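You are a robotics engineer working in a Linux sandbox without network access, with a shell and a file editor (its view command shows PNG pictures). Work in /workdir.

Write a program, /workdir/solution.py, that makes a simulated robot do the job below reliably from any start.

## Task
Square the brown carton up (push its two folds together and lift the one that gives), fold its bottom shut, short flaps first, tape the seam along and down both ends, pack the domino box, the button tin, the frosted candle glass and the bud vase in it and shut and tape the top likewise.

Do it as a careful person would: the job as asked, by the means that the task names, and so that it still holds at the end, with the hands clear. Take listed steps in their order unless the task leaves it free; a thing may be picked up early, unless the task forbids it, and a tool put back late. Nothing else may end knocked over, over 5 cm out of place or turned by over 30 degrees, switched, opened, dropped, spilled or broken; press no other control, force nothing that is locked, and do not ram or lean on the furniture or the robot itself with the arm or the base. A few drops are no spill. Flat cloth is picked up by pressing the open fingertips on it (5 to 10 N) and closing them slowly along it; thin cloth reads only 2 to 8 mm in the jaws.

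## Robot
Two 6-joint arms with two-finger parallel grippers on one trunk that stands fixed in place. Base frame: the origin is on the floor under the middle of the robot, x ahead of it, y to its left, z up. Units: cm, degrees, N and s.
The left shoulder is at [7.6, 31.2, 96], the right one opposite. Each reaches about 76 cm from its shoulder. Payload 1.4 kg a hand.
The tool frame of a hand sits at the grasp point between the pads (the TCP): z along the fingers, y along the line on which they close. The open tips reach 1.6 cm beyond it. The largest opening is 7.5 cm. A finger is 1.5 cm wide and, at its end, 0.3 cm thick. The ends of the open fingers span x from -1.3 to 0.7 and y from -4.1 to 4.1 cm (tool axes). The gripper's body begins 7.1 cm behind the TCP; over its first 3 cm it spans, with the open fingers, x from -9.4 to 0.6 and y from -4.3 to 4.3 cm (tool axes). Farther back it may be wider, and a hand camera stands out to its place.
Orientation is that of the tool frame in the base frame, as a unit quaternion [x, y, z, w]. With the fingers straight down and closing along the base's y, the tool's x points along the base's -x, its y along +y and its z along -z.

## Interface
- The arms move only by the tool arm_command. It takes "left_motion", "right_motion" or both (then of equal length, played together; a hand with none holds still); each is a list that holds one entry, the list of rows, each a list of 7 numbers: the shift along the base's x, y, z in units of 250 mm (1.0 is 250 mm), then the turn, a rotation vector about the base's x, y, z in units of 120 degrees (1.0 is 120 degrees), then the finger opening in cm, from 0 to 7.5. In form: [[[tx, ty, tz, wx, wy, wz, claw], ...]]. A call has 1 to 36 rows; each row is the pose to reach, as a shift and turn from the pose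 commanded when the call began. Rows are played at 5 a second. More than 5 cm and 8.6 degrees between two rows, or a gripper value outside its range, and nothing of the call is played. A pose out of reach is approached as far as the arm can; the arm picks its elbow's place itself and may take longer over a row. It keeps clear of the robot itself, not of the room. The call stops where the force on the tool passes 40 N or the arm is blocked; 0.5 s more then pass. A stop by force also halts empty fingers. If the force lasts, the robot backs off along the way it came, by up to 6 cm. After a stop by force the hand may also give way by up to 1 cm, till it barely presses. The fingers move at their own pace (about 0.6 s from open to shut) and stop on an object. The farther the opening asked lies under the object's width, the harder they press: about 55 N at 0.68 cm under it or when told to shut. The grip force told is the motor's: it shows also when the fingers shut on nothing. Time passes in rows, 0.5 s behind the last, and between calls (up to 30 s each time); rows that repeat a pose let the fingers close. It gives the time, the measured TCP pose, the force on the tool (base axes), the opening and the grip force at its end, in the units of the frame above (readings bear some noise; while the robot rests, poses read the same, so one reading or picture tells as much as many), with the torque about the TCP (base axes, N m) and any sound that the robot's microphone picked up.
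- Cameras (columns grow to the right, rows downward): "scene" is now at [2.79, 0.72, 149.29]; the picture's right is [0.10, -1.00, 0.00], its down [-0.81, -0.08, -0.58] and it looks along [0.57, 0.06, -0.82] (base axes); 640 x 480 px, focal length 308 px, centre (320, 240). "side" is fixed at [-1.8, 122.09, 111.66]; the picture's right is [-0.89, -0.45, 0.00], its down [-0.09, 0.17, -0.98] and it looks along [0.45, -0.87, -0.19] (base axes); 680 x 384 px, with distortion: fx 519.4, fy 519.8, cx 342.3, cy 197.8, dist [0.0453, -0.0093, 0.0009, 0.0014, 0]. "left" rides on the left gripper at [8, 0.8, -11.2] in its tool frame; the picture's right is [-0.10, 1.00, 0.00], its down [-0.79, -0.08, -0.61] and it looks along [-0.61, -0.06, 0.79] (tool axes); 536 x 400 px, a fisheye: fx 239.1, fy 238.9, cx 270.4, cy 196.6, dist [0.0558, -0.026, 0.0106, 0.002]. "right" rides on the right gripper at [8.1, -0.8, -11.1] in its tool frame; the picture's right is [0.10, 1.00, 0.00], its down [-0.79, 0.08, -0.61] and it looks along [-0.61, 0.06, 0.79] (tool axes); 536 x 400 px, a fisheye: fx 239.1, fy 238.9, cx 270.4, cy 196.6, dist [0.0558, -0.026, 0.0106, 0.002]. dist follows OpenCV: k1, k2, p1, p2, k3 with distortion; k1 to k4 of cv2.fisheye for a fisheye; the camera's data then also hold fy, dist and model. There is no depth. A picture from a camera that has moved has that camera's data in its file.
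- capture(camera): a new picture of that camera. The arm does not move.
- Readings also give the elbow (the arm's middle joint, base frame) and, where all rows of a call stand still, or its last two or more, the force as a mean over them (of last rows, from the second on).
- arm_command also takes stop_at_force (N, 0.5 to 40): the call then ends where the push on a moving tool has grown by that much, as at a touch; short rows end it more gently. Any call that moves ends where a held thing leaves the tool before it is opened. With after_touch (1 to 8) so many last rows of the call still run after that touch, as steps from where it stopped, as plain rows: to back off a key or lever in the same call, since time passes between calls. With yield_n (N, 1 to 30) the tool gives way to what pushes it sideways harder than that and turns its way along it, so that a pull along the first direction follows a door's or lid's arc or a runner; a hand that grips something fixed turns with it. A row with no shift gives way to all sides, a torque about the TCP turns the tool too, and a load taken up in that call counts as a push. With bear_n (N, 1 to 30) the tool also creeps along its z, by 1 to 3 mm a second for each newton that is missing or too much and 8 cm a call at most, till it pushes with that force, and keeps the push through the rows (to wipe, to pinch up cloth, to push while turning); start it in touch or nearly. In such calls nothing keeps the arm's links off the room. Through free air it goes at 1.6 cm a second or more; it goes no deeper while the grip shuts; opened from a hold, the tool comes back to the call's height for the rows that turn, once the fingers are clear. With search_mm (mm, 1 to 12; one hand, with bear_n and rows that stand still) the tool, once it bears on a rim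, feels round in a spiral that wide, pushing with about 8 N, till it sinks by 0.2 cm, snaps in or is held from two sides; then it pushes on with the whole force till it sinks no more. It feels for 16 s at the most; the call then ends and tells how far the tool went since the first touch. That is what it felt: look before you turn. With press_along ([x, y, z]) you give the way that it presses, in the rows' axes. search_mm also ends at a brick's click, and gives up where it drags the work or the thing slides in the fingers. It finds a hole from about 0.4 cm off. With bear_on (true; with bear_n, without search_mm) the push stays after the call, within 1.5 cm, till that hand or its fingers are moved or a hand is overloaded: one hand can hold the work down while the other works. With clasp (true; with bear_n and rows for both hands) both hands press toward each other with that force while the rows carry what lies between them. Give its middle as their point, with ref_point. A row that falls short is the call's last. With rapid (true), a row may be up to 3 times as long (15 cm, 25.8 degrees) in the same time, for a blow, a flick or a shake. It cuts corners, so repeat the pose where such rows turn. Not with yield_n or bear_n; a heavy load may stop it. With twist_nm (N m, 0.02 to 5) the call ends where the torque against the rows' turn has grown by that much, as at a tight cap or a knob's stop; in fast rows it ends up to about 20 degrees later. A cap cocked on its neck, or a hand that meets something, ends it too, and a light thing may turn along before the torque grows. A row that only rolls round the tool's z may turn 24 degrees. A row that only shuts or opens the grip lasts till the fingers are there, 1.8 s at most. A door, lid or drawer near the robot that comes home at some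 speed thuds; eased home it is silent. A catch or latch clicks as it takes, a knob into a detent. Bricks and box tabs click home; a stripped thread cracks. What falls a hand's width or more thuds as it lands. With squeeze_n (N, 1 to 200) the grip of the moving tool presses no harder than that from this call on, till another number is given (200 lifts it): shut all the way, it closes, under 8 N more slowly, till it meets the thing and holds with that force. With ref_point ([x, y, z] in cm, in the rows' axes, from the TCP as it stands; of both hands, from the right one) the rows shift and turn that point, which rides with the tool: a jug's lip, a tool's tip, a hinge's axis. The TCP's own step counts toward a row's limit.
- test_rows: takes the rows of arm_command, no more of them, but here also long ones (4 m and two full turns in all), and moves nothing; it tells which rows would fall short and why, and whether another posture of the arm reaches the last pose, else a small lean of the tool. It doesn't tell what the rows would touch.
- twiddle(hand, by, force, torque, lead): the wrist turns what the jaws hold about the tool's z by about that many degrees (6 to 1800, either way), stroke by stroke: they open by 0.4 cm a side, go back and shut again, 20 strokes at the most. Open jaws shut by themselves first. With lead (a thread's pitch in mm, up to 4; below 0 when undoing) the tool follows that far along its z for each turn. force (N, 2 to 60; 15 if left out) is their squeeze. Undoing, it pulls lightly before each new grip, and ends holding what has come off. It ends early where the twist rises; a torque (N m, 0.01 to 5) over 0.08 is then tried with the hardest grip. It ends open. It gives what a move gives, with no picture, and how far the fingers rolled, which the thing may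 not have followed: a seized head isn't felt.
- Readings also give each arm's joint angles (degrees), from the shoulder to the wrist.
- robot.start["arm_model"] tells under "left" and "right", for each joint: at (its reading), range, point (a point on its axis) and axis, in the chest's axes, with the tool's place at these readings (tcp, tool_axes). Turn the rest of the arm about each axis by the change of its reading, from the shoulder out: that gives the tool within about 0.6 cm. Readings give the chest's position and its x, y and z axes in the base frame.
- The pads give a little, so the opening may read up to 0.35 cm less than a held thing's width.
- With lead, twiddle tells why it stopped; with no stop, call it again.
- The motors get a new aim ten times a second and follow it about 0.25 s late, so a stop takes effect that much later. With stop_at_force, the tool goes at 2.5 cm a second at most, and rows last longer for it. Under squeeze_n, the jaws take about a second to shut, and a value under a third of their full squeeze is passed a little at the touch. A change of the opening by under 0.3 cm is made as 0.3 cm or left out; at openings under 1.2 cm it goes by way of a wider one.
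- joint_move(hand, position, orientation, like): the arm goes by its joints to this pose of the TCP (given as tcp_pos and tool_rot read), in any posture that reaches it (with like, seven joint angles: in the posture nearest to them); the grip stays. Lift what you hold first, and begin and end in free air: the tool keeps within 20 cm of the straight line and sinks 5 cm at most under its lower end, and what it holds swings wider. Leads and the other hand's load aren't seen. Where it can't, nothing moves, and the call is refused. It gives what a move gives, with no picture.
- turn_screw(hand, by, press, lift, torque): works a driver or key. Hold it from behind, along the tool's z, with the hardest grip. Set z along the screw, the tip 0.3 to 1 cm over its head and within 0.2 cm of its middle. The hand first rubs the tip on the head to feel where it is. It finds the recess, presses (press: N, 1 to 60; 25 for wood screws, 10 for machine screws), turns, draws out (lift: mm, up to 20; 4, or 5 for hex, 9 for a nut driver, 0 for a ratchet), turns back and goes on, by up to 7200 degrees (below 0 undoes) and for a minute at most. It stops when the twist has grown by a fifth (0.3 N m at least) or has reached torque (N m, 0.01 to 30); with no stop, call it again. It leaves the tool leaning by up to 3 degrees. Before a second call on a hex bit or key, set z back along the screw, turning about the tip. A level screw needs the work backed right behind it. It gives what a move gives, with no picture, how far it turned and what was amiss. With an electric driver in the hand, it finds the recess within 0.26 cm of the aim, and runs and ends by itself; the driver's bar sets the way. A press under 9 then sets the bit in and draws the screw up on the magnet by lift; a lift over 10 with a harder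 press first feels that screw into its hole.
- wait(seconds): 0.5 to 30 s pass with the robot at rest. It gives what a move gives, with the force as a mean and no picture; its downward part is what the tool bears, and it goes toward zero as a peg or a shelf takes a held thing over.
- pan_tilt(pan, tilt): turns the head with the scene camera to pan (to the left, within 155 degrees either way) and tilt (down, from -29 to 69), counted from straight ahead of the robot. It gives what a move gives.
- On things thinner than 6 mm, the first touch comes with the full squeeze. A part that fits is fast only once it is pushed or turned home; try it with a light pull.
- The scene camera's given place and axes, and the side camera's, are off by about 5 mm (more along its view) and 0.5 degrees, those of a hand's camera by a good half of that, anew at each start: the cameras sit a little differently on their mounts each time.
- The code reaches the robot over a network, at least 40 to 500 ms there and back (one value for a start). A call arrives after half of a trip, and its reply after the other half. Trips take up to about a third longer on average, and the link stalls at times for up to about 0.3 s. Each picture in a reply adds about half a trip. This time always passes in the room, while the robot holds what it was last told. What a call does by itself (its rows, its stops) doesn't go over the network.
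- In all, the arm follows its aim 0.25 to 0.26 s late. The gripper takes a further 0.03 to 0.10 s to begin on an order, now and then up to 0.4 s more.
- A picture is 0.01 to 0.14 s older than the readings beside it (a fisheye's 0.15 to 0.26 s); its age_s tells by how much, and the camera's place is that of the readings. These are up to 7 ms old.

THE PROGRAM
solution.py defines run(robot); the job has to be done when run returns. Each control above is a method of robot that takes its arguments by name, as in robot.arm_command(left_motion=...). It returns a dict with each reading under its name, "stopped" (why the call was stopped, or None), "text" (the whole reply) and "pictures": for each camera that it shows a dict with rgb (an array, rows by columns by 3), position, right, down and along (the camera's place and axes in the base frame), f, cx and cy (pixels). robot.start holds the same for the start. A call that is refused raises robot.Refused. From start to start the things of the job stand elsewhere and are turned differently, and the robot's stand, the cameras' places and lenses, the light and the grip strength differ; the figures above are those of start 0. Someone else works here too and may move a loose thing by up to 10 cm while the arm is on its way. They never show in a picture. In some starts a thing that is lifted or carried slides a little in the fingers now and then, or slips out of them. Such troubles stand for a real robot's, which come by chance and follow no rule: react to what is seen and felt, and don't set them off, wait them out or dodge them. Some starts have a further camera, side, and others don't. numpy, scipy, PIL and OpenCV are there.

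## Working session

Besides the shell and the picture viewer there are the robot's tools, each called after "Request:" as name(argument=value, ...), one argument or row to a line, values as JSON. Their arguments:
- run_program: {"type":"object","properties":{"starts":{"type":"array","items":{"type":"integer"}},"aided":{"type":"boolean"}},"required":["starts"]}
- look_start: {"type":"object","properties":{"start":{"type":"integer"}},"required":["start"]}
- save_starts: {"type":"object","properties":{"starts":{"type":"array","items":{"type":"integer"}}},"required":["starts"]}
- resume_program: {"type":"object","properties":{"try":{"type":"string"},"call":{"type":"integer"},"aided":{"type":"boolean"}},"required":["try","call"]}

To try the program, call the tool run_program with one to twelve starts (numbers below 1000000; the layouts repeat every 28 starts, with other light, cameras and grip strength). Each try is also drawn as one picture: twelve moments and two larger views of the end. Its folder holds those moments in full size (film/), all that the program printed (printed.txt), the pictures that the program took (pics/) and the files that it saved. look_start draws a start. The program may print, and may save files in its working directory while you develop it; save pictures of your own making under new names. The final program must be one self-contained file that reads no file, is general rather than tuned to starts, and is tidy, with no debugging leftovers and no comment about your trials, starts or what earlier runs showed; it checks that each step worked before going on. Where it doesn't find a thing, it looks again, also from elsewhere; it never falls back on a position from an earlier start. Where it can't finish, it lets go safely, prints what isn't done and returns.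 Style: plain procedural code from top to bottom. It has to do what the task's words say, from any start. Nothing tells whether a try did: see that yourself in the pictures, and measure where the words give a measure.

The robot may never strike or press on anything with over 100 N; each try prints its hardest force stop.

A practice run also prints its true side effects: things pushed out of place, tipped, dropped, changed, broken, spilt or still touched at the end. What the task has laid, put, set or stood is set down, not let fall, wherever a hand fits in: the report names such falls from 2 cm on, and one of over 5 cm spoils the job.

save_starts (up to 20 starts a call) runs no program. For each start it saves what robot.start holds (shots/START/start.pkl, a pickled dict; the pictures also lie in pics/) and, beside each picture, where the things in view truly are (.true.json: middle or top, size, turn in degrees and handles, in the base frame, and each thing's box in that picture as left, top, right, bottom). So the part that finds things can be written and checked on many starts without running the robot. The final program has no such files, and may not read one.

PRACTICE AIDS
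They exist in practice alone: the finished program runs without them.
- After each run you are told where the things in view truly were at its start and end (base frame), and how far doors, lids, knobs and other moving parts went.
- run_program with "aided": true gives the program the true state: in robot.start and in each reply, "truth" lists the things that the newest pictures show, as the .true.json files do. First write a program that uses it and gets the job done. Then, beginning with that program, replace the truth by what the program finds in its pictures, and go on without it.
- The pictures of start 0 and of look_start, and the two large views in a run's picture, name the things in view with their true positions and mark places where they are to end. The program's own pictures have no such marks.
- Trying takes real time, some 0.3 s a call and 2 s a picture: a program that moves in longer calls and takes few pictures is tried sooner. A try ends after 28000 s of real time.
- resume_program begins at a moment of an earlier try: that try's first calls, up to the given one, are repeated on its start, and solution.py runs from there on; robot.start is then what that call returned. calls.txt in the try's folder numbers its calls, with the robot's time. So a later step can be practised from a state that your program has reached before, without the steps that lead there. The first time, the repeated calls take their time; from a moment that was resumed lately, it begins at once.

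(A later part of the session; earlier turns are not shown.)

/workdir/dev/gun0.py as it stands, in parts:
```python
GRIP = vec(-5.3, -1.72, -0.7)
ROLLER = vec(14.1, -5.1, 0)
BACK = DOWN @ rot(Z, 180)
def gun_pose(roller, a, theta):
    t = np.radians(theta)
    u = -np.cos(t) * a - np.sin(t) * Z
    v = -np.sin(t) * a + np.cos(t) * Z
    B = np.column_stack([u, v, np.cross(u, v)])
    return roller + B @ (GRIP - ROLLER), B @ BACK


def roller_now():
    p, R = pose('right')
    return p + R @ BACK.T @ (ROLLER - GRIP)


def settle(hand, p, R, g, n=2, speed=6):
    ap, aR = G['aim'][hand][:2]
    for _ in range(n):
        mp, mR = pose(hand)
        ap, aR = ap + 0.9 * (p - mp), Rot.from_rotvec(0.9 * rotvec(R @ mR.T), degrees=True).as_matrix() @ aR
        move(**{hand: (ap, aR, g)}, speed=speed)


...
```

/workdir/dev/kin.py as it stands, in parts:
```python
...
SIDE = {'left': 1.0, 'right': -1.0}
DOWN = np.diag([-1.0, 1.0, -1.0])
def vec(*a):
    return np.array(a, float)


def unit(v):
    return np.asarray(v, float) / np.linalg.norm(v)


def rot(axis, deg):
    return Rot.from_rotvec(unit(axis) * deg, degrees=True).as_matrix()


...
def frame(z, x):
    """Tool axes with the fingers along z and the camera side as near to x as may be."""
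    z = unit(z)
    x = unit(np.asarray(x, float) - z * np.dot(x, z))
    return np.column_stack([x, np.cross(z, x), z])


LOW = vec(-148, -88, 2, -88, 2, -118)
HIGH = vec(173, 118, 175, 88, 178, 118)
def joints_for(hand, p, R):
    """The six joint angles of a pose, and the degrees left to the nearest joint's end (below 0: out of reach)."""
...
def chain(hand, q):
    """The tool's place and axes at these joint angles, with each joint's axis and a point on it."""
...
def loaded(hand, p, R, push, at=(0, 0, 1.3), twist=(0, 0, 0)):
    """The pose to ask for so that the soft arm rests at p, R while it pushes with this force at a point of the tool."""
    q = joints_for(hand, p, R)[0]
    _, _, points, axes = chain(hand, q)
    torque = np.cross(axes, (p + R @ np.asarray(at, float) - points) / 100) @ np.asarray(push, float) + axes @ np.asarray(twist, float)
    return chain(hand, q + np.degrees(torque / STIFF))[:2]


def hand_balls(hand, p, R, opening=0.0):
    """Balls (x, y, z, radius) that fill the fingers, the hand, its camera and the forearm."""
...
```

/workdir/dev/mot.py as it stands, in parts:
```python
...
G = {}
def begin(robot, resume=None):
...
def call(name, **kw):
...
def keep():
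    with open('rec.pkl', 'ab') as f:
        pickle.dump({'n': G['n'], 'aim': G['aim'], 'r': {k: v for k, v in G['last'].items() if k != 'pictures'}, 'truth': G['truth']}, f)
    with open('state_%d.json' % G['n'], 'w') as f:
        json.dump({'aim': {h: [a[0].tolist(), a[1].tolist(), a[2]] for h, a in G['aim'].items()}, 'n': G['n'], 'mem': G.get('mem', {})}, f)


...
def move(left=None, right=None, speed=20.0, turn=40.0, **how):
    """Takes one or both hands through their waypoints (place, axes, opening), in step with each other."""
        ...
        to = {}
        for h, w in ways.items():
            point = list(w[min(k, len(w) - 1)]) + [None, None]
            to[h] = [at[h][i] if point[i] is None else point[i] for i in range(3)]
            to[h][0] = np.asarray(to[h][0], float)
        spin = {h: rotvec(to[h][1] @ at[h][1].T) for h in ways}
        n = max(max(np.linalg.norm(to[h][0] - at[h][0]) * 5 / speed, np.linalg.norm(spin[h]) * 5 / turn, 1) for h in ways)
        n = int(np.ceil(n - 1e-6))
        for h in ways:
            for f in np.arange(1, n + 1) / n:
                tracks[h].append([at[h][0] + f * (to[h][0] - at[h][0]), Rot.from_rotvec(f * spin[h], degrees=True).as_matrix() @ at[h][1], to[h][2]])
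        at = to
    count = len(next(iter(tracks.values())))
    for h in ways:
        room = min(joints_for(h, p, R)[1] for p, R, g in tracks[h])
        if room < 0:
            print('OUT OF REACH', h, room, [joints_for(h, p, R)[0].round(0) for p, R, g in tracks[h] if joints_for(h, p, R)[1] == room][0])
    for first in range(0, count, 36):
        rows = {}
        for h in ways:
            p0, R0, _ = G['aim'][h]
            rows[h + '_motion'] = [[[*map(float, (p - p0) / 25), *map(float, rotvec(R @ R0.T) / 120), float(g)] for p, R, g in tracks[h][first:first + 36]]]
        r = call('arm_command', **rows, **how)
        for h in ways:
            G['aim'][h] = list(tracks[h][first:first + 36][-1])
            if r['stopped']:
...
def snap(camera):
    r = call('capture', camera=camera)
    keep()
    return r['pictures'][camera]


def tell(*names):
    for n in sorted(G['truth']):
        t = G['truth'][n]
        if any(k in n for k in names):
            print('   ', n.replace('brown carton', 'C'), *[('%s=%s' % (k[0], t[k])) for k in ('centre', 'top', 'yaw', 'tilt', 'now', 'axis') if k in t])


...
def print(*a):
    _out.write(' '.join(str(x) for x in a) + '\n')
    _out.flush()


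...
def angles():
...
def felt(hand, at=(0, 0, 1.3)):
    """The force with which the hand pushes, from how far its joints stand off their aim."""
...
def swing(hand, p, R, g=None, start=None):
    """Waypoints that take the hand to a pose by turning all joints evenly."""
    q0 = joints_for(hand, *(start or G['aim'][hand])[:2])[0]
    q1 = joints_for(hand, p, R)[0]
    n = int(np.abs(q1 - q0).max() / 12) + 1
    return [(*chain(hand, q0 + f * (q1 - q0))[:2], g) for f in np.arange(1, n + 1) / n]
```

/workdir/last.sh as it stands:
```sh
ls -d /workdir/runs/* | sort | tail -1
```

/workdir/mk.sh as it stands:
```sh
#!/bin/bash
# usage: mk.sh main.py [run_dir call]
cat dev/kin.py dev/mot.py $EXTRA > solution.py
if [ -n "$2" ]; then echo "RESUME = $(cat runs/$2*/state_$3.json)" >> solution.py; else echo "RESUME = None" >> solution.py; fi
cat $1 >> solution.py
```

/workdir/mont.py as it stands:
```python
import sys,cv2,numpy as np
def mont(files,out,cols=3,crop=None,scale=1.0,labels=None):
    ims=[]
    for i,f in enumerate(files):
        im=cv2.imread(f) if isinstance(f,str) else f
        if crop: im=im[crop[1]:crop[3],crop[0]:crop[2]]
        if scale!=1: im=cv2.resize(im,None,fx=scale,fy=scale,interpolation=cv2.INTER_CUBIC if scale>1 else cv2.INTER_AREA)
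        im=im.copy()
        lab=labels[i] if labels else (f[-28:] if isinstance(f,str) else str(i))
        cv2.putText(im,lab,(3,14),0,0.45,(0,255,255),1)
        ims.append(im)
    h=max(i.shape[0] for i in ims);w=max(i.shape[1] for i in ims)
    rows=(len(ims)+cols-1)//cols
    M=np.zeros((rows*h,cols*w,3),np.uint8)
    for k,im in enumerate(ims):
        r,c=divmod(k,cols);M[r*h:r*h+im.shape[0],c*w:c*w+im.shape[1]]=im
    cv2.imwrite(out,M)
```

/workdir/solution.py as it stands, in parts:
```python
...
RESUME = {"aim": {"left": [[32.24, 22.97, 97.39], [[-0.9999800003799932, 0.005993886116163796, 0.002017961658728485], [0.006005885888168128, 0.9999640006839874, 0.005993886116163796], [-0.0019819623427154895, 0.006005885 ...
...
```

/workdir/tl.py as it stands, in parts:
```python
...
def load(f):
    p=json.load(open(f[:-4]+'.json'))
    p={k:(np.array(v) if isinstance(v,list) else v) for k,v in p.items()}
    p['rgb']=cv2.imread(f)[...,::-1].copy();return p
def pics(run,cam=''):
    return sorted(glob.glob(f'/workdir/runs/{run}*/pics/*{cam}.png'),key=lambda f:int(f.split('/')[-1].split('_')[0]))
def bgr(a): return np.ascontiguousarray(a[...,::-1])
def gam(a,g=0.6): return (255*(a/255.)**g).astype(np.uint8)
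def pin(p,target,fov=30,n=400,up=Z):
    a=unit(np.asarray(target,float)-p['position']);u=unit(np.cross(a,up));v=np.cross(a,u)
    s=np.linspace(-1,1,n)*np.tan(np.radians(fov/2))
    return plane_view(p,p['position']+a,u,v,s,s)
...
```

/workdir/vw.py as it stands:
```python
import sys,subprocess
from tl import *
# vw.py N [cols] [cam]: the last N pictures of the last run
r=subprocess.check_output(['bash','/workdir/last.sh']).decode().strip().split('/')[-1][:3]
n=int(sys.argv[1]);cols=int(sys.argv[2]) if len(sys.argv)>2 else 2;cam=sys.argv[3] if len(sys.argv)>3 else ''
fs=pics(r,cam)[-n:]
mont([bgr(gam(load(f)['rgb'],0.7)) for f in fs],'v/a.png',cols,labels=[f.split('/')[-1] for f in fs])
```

Request:
resume_program(
  try="017_start3",
  call=13,
  aided=true,
)

```text
start 3: the program ran to its end; ended at 39 s after 7 calls; force stops 0; side effects: tape gun is still touched; picture: runs/018_start3/film.png
truly, at the start (base frame, cm): brown carton middle [34.5, 5.5, 74.2], turned -90.0 degrees; domino box middle [55.8, 20.7, 75.7], turned -171.0 degrees; brown carton inside top [30.0, 5.5, 81.8], turned -90.0 degrees; button tin middle [54.7, 30.5, 75.7], turned 125.0 degrees; frosted candle glass middle [54.8, -4.5, 77.2], turned -79.0 degrees; bud vase middle [51.6, -26.7, 77.6], turned -38.0 degrees; tall shaker middle [31.5, 26.0, 78.7], turned -81.0 degrees; red tape gun middle [39.9, -40.8, 76.9], turned 6.0 degrees; brown carton left wall middle [34.5, 9.0, 74.8], turned to 2.0 degrees (shut 90.0, open 0.0); short shaker middle [27.5, 40.0, 76.7], turned -101.0 degrees; brown carton left bottom flap middle [26.0, 9.0, 74.8], turned to 0.0 degrees (shut 90.0, open 0.0); brown carton left top flap middle [43.0, 9.0, 74.8], turned to 0.0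 degrees (shut 90.0, open 0.0); brown carton front bottom flap middle [25.6, 5.5, 74.2], turned to 0.0 degrees (shut 90.0, open 0.0); brown carton front top flap middle [43.4, 5.5, 74.2], turned to 0.0 degrees (shut 90.0, open 0.0); brown carton right bottom flap middle [26.0, -13.0, 74.4], turned to -0.0 degrees (shut 90.0, open 0.0); brown carton right wall middle [34.5, -13.0, 74.4], turned to 2.0 degrees (shut 90.0, open 0.0)
truly, at the end (base frame, cm): domino box middle [55.8, 20.7, 75.7], turned -171.0 degrees; brown carton inside top [29.6, 5.4, 81.8], turned -87.0 degrees; button tin middle [54.7, 30.5, 75.7], turned 125.0 degrees; frosted candle glass middle [54.8, -4.5, 77.2], turned -79.0 degrees; bud vase middle [51.6, -26.7, 77.6], turned -38.0 degrees; red tape gun middle [41.1, -13.9, 98.5], turned -67.0 degrees; brown carton left top flap middle [42.4, 9.5, 74.8], turned to 0.0 degrees (shut 90.0, open 0.0); brown carton front top flap middle [42.9, 6.0, 74.2], turned to 0.0 degrees (shut 90.0, open 0.0); brown carton left wall middle [33.9, 9.1, 74.8], turned to 2.0 degrees (shut 90.0, open 0.0); brown carton back top flap middle [43.7, -9.0, 75.1], turned to 0.0 degrees (shut 90.0, open 0.0); brown carton back wall middle [34.8, -9.4, 75.1], turned to 178.0 degrees (shut 90.0, open 0.0); brown carton left bottom flap middle [25.4, 8.7, 74.8], turned to 0.0 degrees (shut 90.0, open 0.0); brown carton front bottom flap middle [25.2, 5.1, 74.2], turned to 0.0 degrees (shut 90.0, open 0.0); tall shaker middle [31.5, 26.0, 78.7], turned -81.0 degrees; brown carton back bottom flap middle [25.9, -9.8, 75.1], turned to 0.3 degrees (shut 90.0, open 0.0); leaflet middle [72.9, -2.0, 87.3], turned -90.0 degrees
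truly, parts that move: brown carton left wall turns from 90 (shut) to 0 (open) degrees: 2 at the start, 2 to 2 on the way, 2 at the end; brown carton left bottom flap turns from 90 (shut) to 0 (open) degrees: 0 at the start, 0 to 0 on the way, 0 at the end; brown carton left top flap turns from 90 (shut) to 0 (open) degrees: 0 at the start, 0 to 0 on the way, 0 at the end; brown carton front bottom flap turns from 90 (shut) to 0 (open) degrees: 0 at the start, 0 to 0 on the way, 0 at the end; brown carton front top flap turns from 90 (shut) to 0 (open) degrees: 0 at the start, 0 to 0 on the way, 0 at the end; brown carton right bottom flap turns from 90 (shut) to 0 (open) degrees: -0 at the start, -0 to 0.1 on the way, 0.1 at the end; brown carton right wall turns from 90 (shut) to 0 (open) degrees: 2 at the start, 2 to 2 on the way, 2 at the end; brown carton back wall turns from 90 (shut) to 0 (open) degrees: 178 at the start, 178 to 178 on the way, 178 at the end
```

```bash
cd /workdir && cat $(bash last.sh)/log.txt | cut -c1-160; python3 vw.py 2
```

```text
OUT OF REACH right -30.264991704635207 [ -4.   6.  94.  79.  91. 148.]
#14  t=25.0 | R p[ 36.3 -39.8  92.9] e[-3.7 -9.8 -7.1] r[ 0.  4. 11.] F[-1. -0. -6.] g2.20/50  ['right hand out of reach, approached as far as the arm can: row 
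OUT OF REACH right -24.396394975371322 [ -2.   5.  96.  76.  91. 142.]
#15  t=31.6 | R p[ 35.8 -19.6  96.1] e[-3.4 -9.8 -9.5] r[-9.  6. -0.] F[ 4.  0. -3.] g2.20/50  
#16  t=34.4 | R p[ 39.1 -11.  101.6] e[ -3.2 -10.   -9.7] r[-13.   3.  -0.] F[-3. -4. -3.] g2.20/50  
#17  t=35.4 | R p[ 39.2  -9.9 102.7] e[ -3.2 -10.1  -9.5] r[-14.   2.  -0.] F[-2. -4. -3.] g2.20/50  
[160.8  65.3 -20.5] [ 24.66  -1.15 -15.05   1.46   1.92   1.63] [ 42.34350978 -16.50483208  84.38438603]
OUT OF REACH left -32.508219169023334 [ 16.  47. 127. -47.  42. 151.]
#18  t=38.9 | L p[43.7  7.  85. ] e[-2.3  3.   2. ] r[ 10.  -7. -14.] F[1. 1. 2.] g7.51/0  ['left hand out of reach, approached as far as the arm can: row 14 (r
    red tape gun c=[41.1, -13.9, 98.5] y=-67.0 t=86
```

View /workdir/v/a.png

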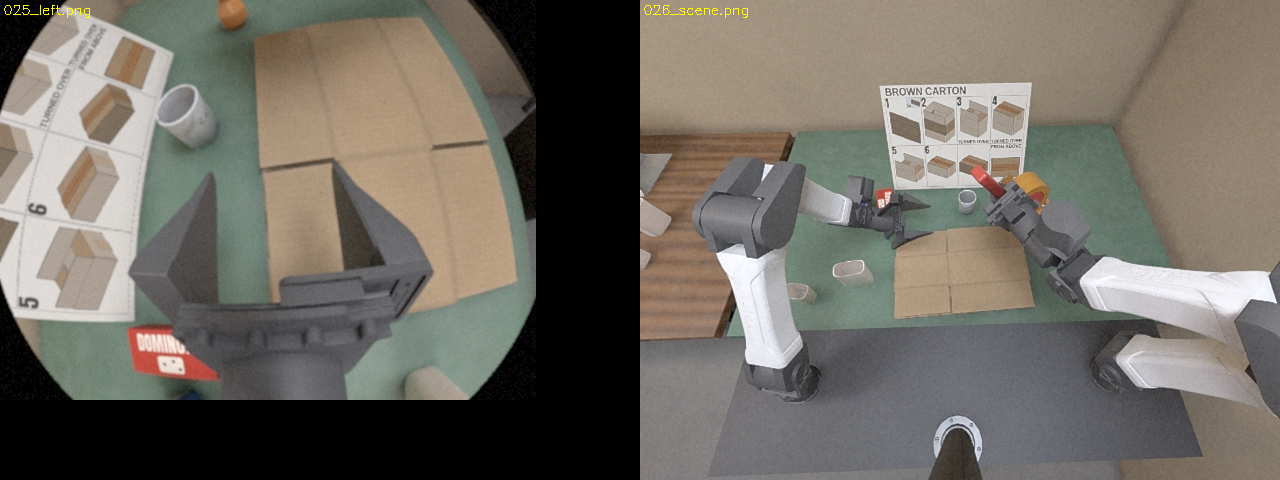

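```bash
cd /workdir && python3 - <<'EOF'
s=open('dev/mot.py').read()
old=s[s.index("    for h in ways:\n        room = min("):s.index("    for first in range(0, count, 36):")]
new='''    for h in ways:
        for point in tracks[h]:
            q, room = joints_for(h, *point[:2])
            if room < 1:
                if G.get('warned') != G['n']: print('OUT OF REACH', h, round(room), q.round(0))
                G['warned'] = G['n']
                point[:2] = chain(h, np.clip(q, LOW + vec(1, 1, 24, 1, 1, 1), HIGH - 1))[:2]
'''
s=s.replace(old,new)
s+='''

def look_pose(hand, target, eye):
    """The pose with most room to spare in which the hand's camera is at eye and sees target above its fingers."""
    sight = unit(vec(-0.3, 0, 0.95))
    own = frame(sight, X)
    poses = []
    for roll in range(0, 360, 15):
        d = unit(np.asarray(target, float) - eye)
        R = rot(d, roll) @ frame(d, Z + 0.01 * X) @ own.T
        p = eye - R @ vec(8, 0.8 * SIDE[hand], -11.2)
        low = hand_balls(hand, p, R, 7.5)
        poses.append((min(joints_for(hand, p, R)[1], 25) + min((low[:, 2] - low[:, 3]).min() - 84, 0) * 5, roll, p, R))
    return max(poses, key=lambda e: e[0])[2:]
'''
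open('dev/mot.py','w').write(s)
EOF
cat > dev/e6.py <<'EOF'
def run(robot):
    begin(robot, RESUME)
    a = rot(Z, 120) @ X
    s = vec(42, -16, 75.2 + 1.25)
    p, R = gun_pose(s + 6 * Z, a, 60)
    move(right=(vec(38, -40, 100), rot(Z, 10) @ G['aim']['right'][1], 0), speed=12, turn=30)
    move(right=swing('right', p + 3 * Z, R), speed=15, turn=40)
    settle('right', p, R, 0)
    print(felt('right').round(1), G['resid'].round(2), roller_now())
    off = G['aim']['right'][0] - p, G['aim']['right'][1] @ R.T
    move(left=swing('left', *look_pose('left', s + 3 * Z, vec(52, 6, 90)), 0)); snap('left'); snap('scene'); tell('gun')
    def go(roller, th, **k):
        p, R = gun_pose(roller, a, th)
        move(right=(p + off[0], off[1] @ R, 0), **k)
        print('   roller', roller_now().round(1), felt('right', BACK.T @ (ROLLER - GRIP)).round(1)); angles()
    go(s, 60, speed=4); go(s - 1.5 * Z, 60, speed=4); snap('left')
    for d in (3, 6, 9, 12):
        go(s - 1.5 * Z + d * a, 60, speed=4); snap('left')
    snap('scene')
    go(s + 3 * Z + 14 * a, 60, speed=4); snap('left'); snap('scene')
    keep()
EOF
EXTRA=dev/gun0.py ./mk.sh dev/e6.py 017 13
```

```text
(no output)
```

Request:
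resume_program(
  try="017_start3",
  call=13,
  aided=true,
)

```text
start 3: the program ran to its end; ended at 52 s after 22 calls; force stops 0; side effects: tape gun is still touched; picture: runs/019_start3/film.png
truly, at the start (base frame, cm): brown carton middle [34.5, 5.5, 74.2], turned -90.0 degrees; domino box middle [55.8, 20.7, 75.7], turned -171.0 degrees; brown carton inside top [30.0, 5.5, 81.8], turned -90.0 degrees; button tin middle [54.7, 30.5, 75.7], turned 125.0 degrees; frosted candle glass middle [54.8, -4.5, 77.2], turned -79.0 degrees; bud vase middle [51.6, -26.7, 77.6], turned -38.0 degrees; tall shaker middle [31.5, 26.0, 78.7], turned -81.0 degrees; red tape gun middle [39.9, -40.8, 76.9], turned 6.0 degrees; brown carton left wall middle [34.5, 9.0, 74.8], turned to 2.0 degrees (shut 90.0, open 0.0); short shaker middle [27.5, 40.0, 76.7], turned -101.0 degrees; brown carton left bottom flap middle [26.0, 9.0, 74.8], turned to 0.0 degrees (shut 90.0, open 0.0); brown carton left top flap middle [43.0, 9.0, 74.8], turned to 0.0 degrees (shut 90.0, open 0.0); brown carton front bottom flap middle [25.6, 5.5, 74.2], turned to 0.0 degrees (shut 90.0, open 0.0); brown carton front top flap middle [43.4, 5.5, 74.2], turned to 0.0 degrees (shut 90.0, open 0.0); brown carton right bottom flap middle [26.0, -13.0, 74.4], turned to -0.0 degrees (shut 90.0, open 0.0); brown carton right wall middle [34.5, -13.0, 74.4], turned to 2.0 degrees (shut 90.0, open 0.0)
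truly, at the end (base frame, cm): brown carton middle [34.5, 5.5, 74.2], turned -90.0 degrees; domino box middle [55.8, 20.7, 75.7], turned -171.0 degrees; brown carton inside top [30.0, 5.5, 81.8], turned -90.0 degrees; button tin middle [54.7, 30.5, 75.7], turned 125.0 degrees; frosted candle glass middle [54.8, -4.5, 77.2], turned -79.0 degrees; bud vase middle [51.6, -26.7, 77.6], turned -38.0 degrees; red tape gun middle [35.5, -1.9, 94.4], turned -50.0 degrees; brown carton back top flap middle [43.4, -9.5, 75.1], turned to 0.4 degrees (shut 90.0, open 0.0); brown carton front top flap middle [43.4, 5.5, 74.2], turned to 0.0 degrees (shut 90.0, open 0.0); brown carton back wall middle [34.5, -9.5, 75.1], turned to 178.0 degrees (shut 90.0, open 0.0); brown carton left top flap middle [43.0, 9.0, 74.8], turned to 0.0 degrees (shut 90.0, open 0.0); brown carton left wall middle [34.5, 9.0, 74.8], turned to 2.0 degrees (shut 90.0, open 0.0); brown carton back bottom flap middle [25.6, -9.5, 75.1], turned to 0.0 degrees (shut 90.0, open 0.0); brown carton front bottom flap middle [25.6, 5.5, 74.2], turned to -0.0 degrees (shut 90.0, open 0.0); brown carton left bottom flap middle [26.0, 9.0, 74.8], turned to 0.0 degrees (shut 90.0, open 0.0); leaflet middle [72.9, -2.0, 87.3], turned -90.0 degrees
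truly, parts that move: brown carton left wall turns from 90 (shut) to 0 (open) degrees: 2 at the start, 2 to 2 on the way, 2 at the end; brown carton left bottom flap turns from 90 (shut) to 0 (open) degrees: 0 at the start, 0 to 0 on the way, 0 at the end; brown carton left top flap turns from 90 (shut) to 0 (open) degrees: 0 at the start, 0 to 0 on the way, 0 at the end; brown carton front bottom flap turns from 90 (shut) to 0 (open) degrees: 0 at the start, 0 to 0 on the way, -0 at the end; brown carton front top flap turns from 90 (shut) to 0 (open) degrees: 0 at the start, 0 to 0 on the way, 0 at the end; brown carton right bottom flap turns from 90 (shut) to 0 (open) degrees: -0 at the start, -0 to -0 on the way, 0 at the end; brown carton right wall turns from 90 (shut) to 0 (open) degrees: 2 at the start, 2 to 2 on the way, 2 at the end; brown carton back wall turns from 90 (shut) to 0 (open) degrees: 178 at the start, 178 to 178 on the way, 178 at the end
```

```bash
cd /workdir && cat $(bash last.sh)/log.txt | cut -c1-160; python3 vw.py 6 3 left
```

```text
#14  t=25.0 | R p[ 37.8 -40.9  98.2] e[-0.2 -0.9 -1.8] r[-1.  3.  0.] F[-0. -0. -5.] g2.20/50  
#15  t=31.6 | R p[ 38.5 -10.   99.3] e[-0.7 -0.2 -4.7] r[-2.  9.  0.] F[ 4.  2. -3.] g2.20/50  
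#16  t=32.6 | R p[ 39.4  -9.7 101.3] e[-0.5 -0.1 -4.1] r[-3.  9.  1.] F[ 1. -1. -1.] g2.20/50  
#17  t=33.4 | R p[ 39.4  -9.8 101.6] e[-0.3 -0.2 -3.5] r[-3.  7.  1.] F[ 1. -1.  0.] g2.17/50  
[-0.3 -1.   4.3] [ 0.99  1.61  0.84 -0.2   0.02 -0.22] [ 42.67567338 -16.04128189  83.24738666]
#18  t=37.7 | L p[44.5 -4.9 88.7] e[-0.2  0.7  0.3] r[2. 1. 2.] F[-5.  2. -1.] g0.00/39  
    red tape gun c=[42.0, -13.6, 97.2] y=-53.0 t=93
OUT OF REACH right -1 [ 38.   7. 163. -89.  99. -33.]
#21  t=40.2 | R p[39.3 -9.8 95.2] e[-0.4 -0.1 -3. ] r[-3.  7.  0.] F[ 2. -0.  0.] g2.17/50  
   roller [ 42.1 -16.4  76.8] [1.  0.2 3.4]
      wall 2.0 bot FBLR 0 0 0 0 top 0 0 0 - C [34.5, 5.5, 74.5] -90.0 2 I [30.0, 5.3, 82.2] -90.0
OUT OF REACH right -8 [ 38.  13. 164. -96.  99. -33.]
#22  t=41.0 | R p[39.6 -9.8 94.5] e[0.1 0.  0.6] r[ 0. -1.  0.] F[-1. -2.  4.] g2.17/50  
   roller [ 43.2 -16.7  76.4] [-0.1 -0.  -0.5]
      wall 2.0 bot FBLR 0 0 0 0 top 0 0 0 - C [34.5, 5.5, 74.6] -90.0 2 I [30.0, 5.2, 82.2] -90.0
OUT OF REACH right 0 [ 40.  13. 164. -88. 100. -33.]
#24  t=43.0 | R p[37.9 -7.6 94.4] e[-0.1 -0.3  0.2] r[-0. -0. -0.] F[-0. -3.  1.] g2.17/50  
   roller [ 41.5 -15.   76.5] [ 3.3  0.4 -2.9]
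      wall 2.0 bot FBLR -0 0 0 0 top -0 0 0 - C [34.5, 5.5, 74.6] -90.0 2 I [30.0, 5.2, 82.2] -90.0
OUT OF REACH right 0 [ 47.  14. 162. -88. 107. -34.]
#26  t=45.0 | R p[36.5 -5.3 94.2] e[-0.1 -0.7 -0.3] r[-1.  0. -0.] F[-1. -4.  1.] g2.17/50  
   roller [ 40.2 -13.1  76.5] [ 1.   0.4 -0.6]
      wall 2.0 bot FBLR -0 0 0 0 top -0 0 0 - C [34.5, 5.5, 74.6] -90.0 2 I [30.0, 5.2, 82.2] -90.0
OUT OF REACH right 0 [ 54.  16. 160. -88. 114. -35.]
#28  t=47.0 | R p[35.1 -2.5 94.2] e[-0.  -0.5 -0.7] r[-2.  1. -0.] F[-1. -3.  2.] g2.17/50  
   roller [ 39.  -10.4  76.5] [-0.7  0.3  1.3]
      wall 2.0 bot FBLR -0 0 0 0 top -0 0 0 - C [34.5, 5.5, 74.6] -90.0 2 I [30.0, 5.2, 82.2] -90.0
OUT OF REACH right 0 [ 60.  18. 156. -88. 120. -37.]
#30  t=49.0 | R p[33.4  0.1 94.3] e[-0.2 -0.6 -1.1] r[-2.  2.  0.] F[-1. -4.  0.] g2.17/50  
   roller [37.5 -7.7 76.7] [0.4 0.3 1.4]
      wall 2.0 bot FBLR -0 0 0 0 top -0 0 0 - C [34.5, 5.5, 74.6] -90.0 2 I [30.0, 5.2, 82.2] -90.0
#33  t=51.8 | R p[32.5  2.1 98.6] e[-0.2 -0.4 -3.5] r[-4.  4.  1.] F[ 1. -1. -8.] g2.17/50  
   roller [36.9 -4.5 80.6] [-4.6 -0.6  7.6]
      wall 2.0 bot FBLR -0 0 0 0 top 0 0 0 - C [34.5, 5.5, 74.2] -90.0 0 I [30.0, 5.5, 81.8] -90.0
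```

View /workdir/v/a.png

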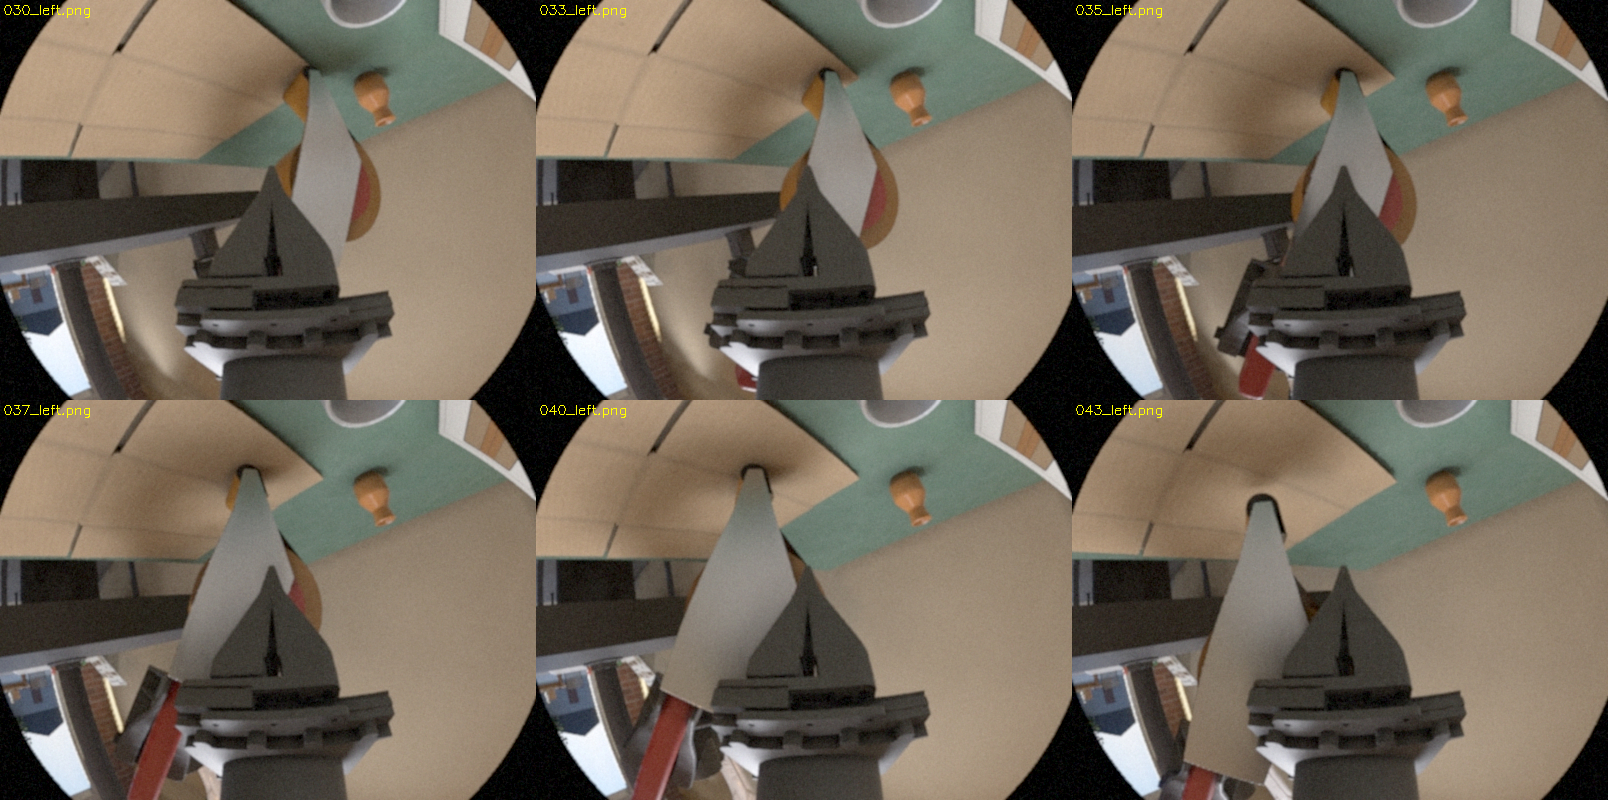

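```bash
cd /workdir && python3 -c "
from tl import *
fs=pics('005','right')
ims=[bgr(gam(pin(load(f),vec(53.8,-44,77.5),34,500,up=Y),0.5)) for f in [fs[i] for i in (1,3,4,5,8,9)]]
mont(ims,'v/a.png',3)
"
```

```text
(no output)
```

View /workdir/v/a.png

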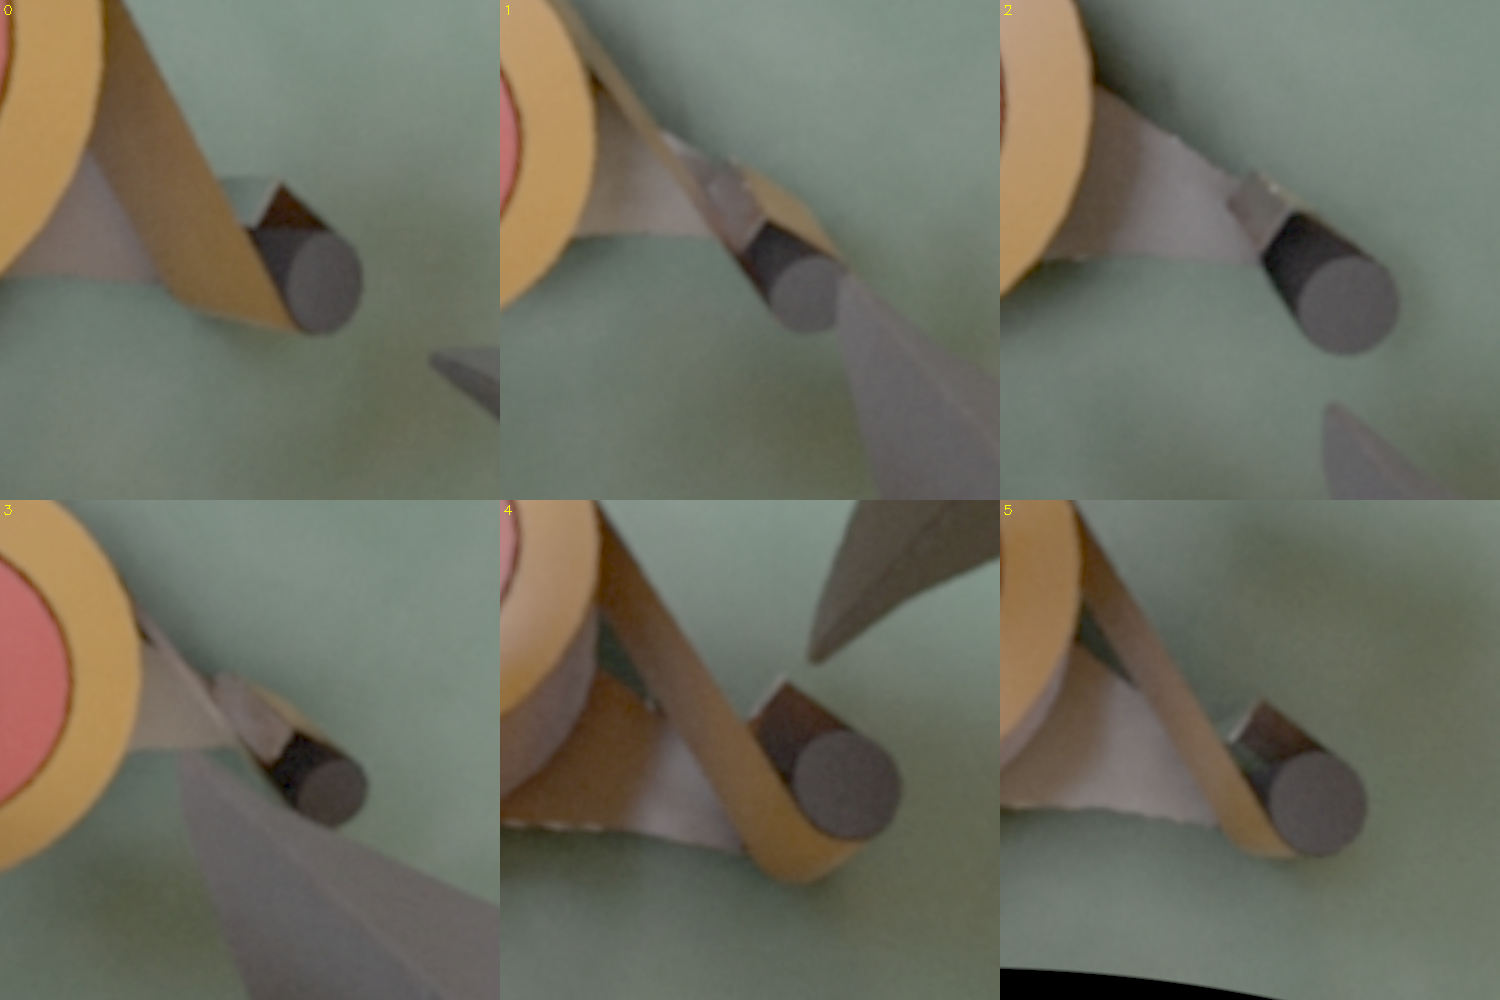

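```bash
cd /workdir && cat >> dev/gun0.py <<'EOF'


WEIGHT = 4.5
COM = BACK.T @ (vec(3.0, -0.5, 0) - GRIP)
AT = BACK.T @ (ROLLER - GRIP)


def gun_aim(roller, a, theta, push=(0, 0, 0)):
    p, R = gun_pose(roller, a, theta)
    up = WEIGHT * Z
    return (*loaded('right', p, R, vec(*push) + up, AT, np.cross(R @ (COM - AT) / 100, up)), 0)
EOF
cat > dev/e6.py <<'EOF'
def run(robot):
    begin(robot, RESUME)
    a = rot(Z, 120) @ X
    s = vec(42, -16, 75.2 + 1.25)
    def go(roller, th, push=(0, 0, 0), **k):
        move(right=gun_aim(roller, a, th, push), **k)
        print('   roller', roller_now().round(1), (roller_now() - roller).round(1), felt('right', AT).round(1))
    s = vec(38, -16, 75.2 + 1.25)
    move(left=swing('left', *look_pose('left', s + 3 * Z, vec(46, -30, 100)), 0)) if 0 else None
    go(s + 6 * Z, 80); go(s + 6 * Z, 80)
    go(s, 80, speed=4)
    go(s, 80, -15 * Z, speed=4); call('wait', seconds=2); snap('left')
    for d in (3, 8):
        go(s + d * a, 80, -15 * Z, speed=4); snap('left')
    go(s + 8 * a + 4 * Z, 80, speed=4); snap('left'); snap('scene')
    keep()
EOF
EXTRA=dev/gun0.py ./mk.sh dev/e6.py 019 35
```

```text
(no output)
```

Request:
resume_program(
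  try="019_start3",
  call=35,
  aided=true,
)

```text
start 3: the program ran to its end; ended at 73 s after 13 calls; force stops 0; side effects: tape gun is still touched; picture: runs/020_start3/film.png
truly, at the start (base frame, cm): brown carton middle [34.5, 5.5, 74.2], turned -90.0 degrees; domino box middle [55.8, 20.7, 75.7], turned -171.0 degrees; brown carton inside top [30.0, 5.5, 81.8], turned -90.0 degrees; button tin middle [54.7, 30.5, 75.7], turned 125.0 degrees; frosted candle glass middle [54.8, -4.5, 77.2], turned -79.0 degrees; bud vase middle [51.6, -26.7, 77.6], turned -38.0 degrees; tall shaker middle [31.5, 26.0, 78.7], turned -81.0 degrees; red tape gun middle [39.9, -40.8, 76.9], turned 6.0 degrees; brown carton left wall middle [34.5, 9.0, 74.8], turned to 2.0 degrees (shut 90.0, open 0.0); short shaker middle [27.5, 40.0, 76.7], turned -101.0 degrees; brown carton left bottom flap middle [26.0, 9.0, 74.8], turned to 0.0 degrees (shut 90.0, open 0.0); brown carton left top flap middle [43.0, 9.0, 74.8], turned to 0.0 degrees (shut 90.0, open 0.0); brown carton front bottom flap middle [25.6, 5.5, 74.2], turned to 0.0 degrees (shut 90.0, open 0.0); brown carton front top flap middle [43.4, 5.5, 74.2], turned to 0.0 degrees (shut 90.0, open 0.0); brown carton right bottom flap middle [26.0, -13.0, 74.4], turned to -0.0 degrees (shut 90.0, open 0.0); brown carton right wall middle [34.5, -13.0, 74.4], turned to 2.0 degrees (shut 90.0, open 0.0)
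truly, at the end (base frame, cm): brown carton middle [34.5, 5.5, 74.2], turned -90.0 degrees; domino box middle [55.8, 20.7, 75.7], turned -171.0 degrees; brown carton inside top [30.0, 5.5, 81.8], turned -90.0 degrees; button tin middle [54.7, 30.5, 75.7], turned 125.0 degrees; frosted candle glass middle [54.8, -4.5, 77.2], turned -79.0 degrees; bud vase middle [51.6, -26.7, 77.6], turned -38.0 degrees; red tape gun middle [35.7, -12.3, 93.6], turned -75.0 degrees; brown carton back top flap middle [43.4, -9.5, 75.1], turned to 0.3 degrees (shut 90.0, open 0.0); brown carton back wall middle [34.5, -9.5, 75.1], turned to 178.0 degrees (shut 90.0, open 0.0); brown carton front top flap middle [43.4, 5.5, 74.2], turned to 0.0 degrees (shut 90.0, open 0.0); brown carton left top flap middle [43.0, 9.0, 74.8], turned to 0.0 degrees (shut 90.0, open 0.0); brown carton left wall middle [34.5, 9.0, 74.8], turned to 2.0 degrees (shut 90.0, open 0.0); brown carton back bottom flap middle [25.6, -9.5, 75.1], turned to 0.0 degrees (shut 90.0, open 0.0); brown carton front bottom flap middle [25.6, 5.5, 74.2], turned to -0.0 degrees (shut 90.0, open 0.0); brown carton left bottom flap middle [26.0, 9.0, 74.8], turned to 0.0 degrees (shut 90.0, open 0.0); leaflet middle [72.9, -2.0, 87.3], turned -90.0 degrees
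truly, parts that move: brown carton left wall turns from 90 (shut) to 0 (open) degrees: 2 at the start, 2 to 2 on the way, 2 at the end; brown carton left bottom flap turns from 90 (shut) to 0 (open) degrees: 0 at the start, 0 to 0 on the way, 0 at the end; brown carton left top flap turns from 90 (shut) to 0 (open) degrees: 0 at the start, 0 to 0 on the way, 0 at the end; brown carton front bottom flap turns from 90 (shut) to 0 (open) degrees: 0 at the start, 0 to 0 on the way, -0 at the end; brown carton front top flap turns from 90 (shut) to 0 (open) degrees: 0 at the start, 0 to 0 on the way, 0 at the end; brown carton right bottom flap turns from 90 (shut) to 0 (open) degrees: -0 at the start, -0 to -0 on the way, 0 at the end; brown carton right wall turns from 90 (shut) to 0 (open) degrees: 2 at the start, 2 to 2 on the way, 2 at the end; brown carton back wall turns from 90 (shut) to 0 (open) degrees: 178 at the start, 178 to 178 on the way, 178 at the end
```

```bash
cd /workdir && cat $(bash last.sh)/log.txt | cut -c1-160; python3 vw.py 5 3
```

```text
#36  t=54.0 | R p[ 39.2 -16.2 103.4] e[ 0.1 -0.8 -3.1] r[-3.  6. -4.] F[ 2.  1. -6.] g2.17/51  
   roller [ 39.5 -16.9  83.7] [ 1.5 -0.9  1.3] [ 4.1  3.8 -1. ]
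#37  t=54.8 | R p[ 38.7 -15.4 102.9] e[-0.4  0.1 -3.7] r[-2.  7. -0.] F[ 2.  2. -6.] g2.17/50  
   roller [ 38.5 -15.8  83.2] [0.5 0.2 0.7] [3.4 1.9 0.6]
#38  t=57.2 | R p[ 39.  -15.4  96.9] e[-0.2 -0.  -3.3] r[-2.  7. -0.] F[-0.  2.  0.] g2.17/50  
   roller [ 38.8 -15.8  77.2] [0.8 0.2 0.7] [-1.9 -1.   6.3]
#39  t=61.3 | R p[ 38.3 -15.6  96.1] e[3.1 1.3 8.5] r[  7. -18.  -0.] F[-4. -0. 12.] g2.17/50  
   roller [ 37.7 -16.   76.4] [-0.3 -0.  -0. ] [  6.7   3.2 -17.9]
#42  t=65.5 | R p[ 37.6 -13.9  96.2] e[3.7 0.9 8.6] r[  7. -18.  -1.] F[ 2. -2.  8.] g2.17/50  
   roller [ 37.4 -15.2  76.5] [ 0.9 -1.8  0. ] [  0.1   1.3 -11.1]
#44  t=67.5 | R p[35.  -9.6 96.2] e[2.9 1.6 8.3] r[ 10. -15.  -1.] F[ 2. -2.  8.] g2.17/50  
   roller [ 35.  -11.   76.5] [ 1.  -2.   0.1] [  0.4   1.5 -12.2]
#46  t=72.5 | R p[34.4 -9.2 99.3] e[-0.6 -0.9 -4.8] r[-6.  7. -0.] F[ 0.  1. -8.] g2.17/50  
   roller [33.6 -9.9 79.6] [-0.4 -0.9 -0.8] [-0.3 -0.3  5.6]
```

View /workdir/v/a.png

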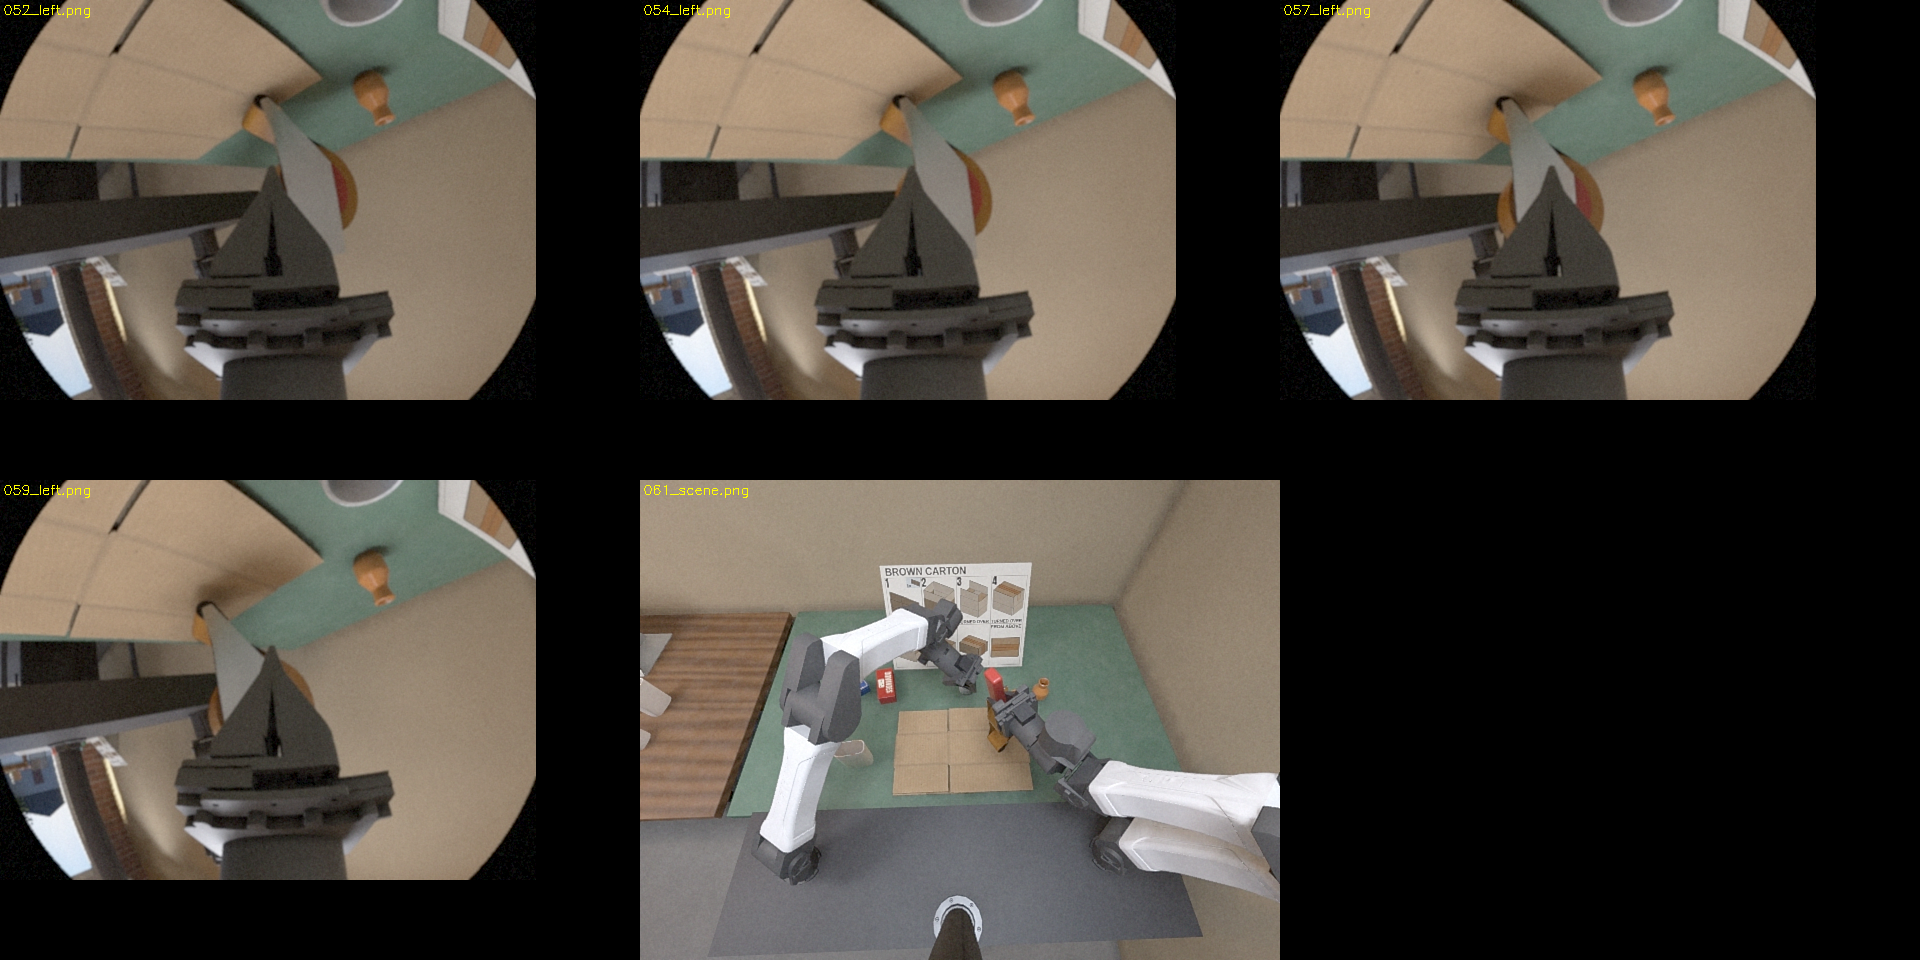

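```bash
cd /workdir && cat > dev/e6.py <<'EOF'
def run(robot):
    begin(robot, RESUME)
    def go(roller, th, push=(0, 0, 0), **k):
        move(right=gun_aim(roller, a, th, push), **k)
        print('   roller', roller_now().round(1), (roller_now() - roller).round(1), felt('right', AT).round(1))
    move(left=swing('left', vec(35, 42, 98), DOWN, 0))
    a = rot(Z, 172) @ X
    s = vec(37, 9, 75.2 + 1.25)
    go(s + 6 * Z, 70); go(s + 6 * Z, 70)
    go(s, 70, speed=4)
    go(s, 70, -10 * Z, speed=4); call('wait', seconds=1)
    for d in (3, 8):
        go(s - d * X, 70, -10 * Z, speed=4)
    go(s - 8 * X + 6 * Z, 70, speed=4); snap('scene'); snap('side')
    a = rot(Z, 120) @ X
    s = vec(36, -2, 75.2 + 1.25)
    go(s + 8 * Z, 90); go(s + 6 * Z, 140); go(s + 6 * Z, 140)
    go(s, 140, speed=4)
    go(s, 140, -10 * Z, speed=4); call('wait', seconds=1)
    go(s, 155, -10 * Z, speed=4)
    go(s, 120, -10 * Z, speed=4)
    go(s + 6 * a, 110, -10 * Z, speed=4)
    go(s + 6 * a + 6 * Z, 110, speed=4); snap('scene'); snap('side')
    keep()
EOF
EXTRA=dev/gun0.py ./mk.sh dev/e6.py 020 48
```

```text
(no output)
```

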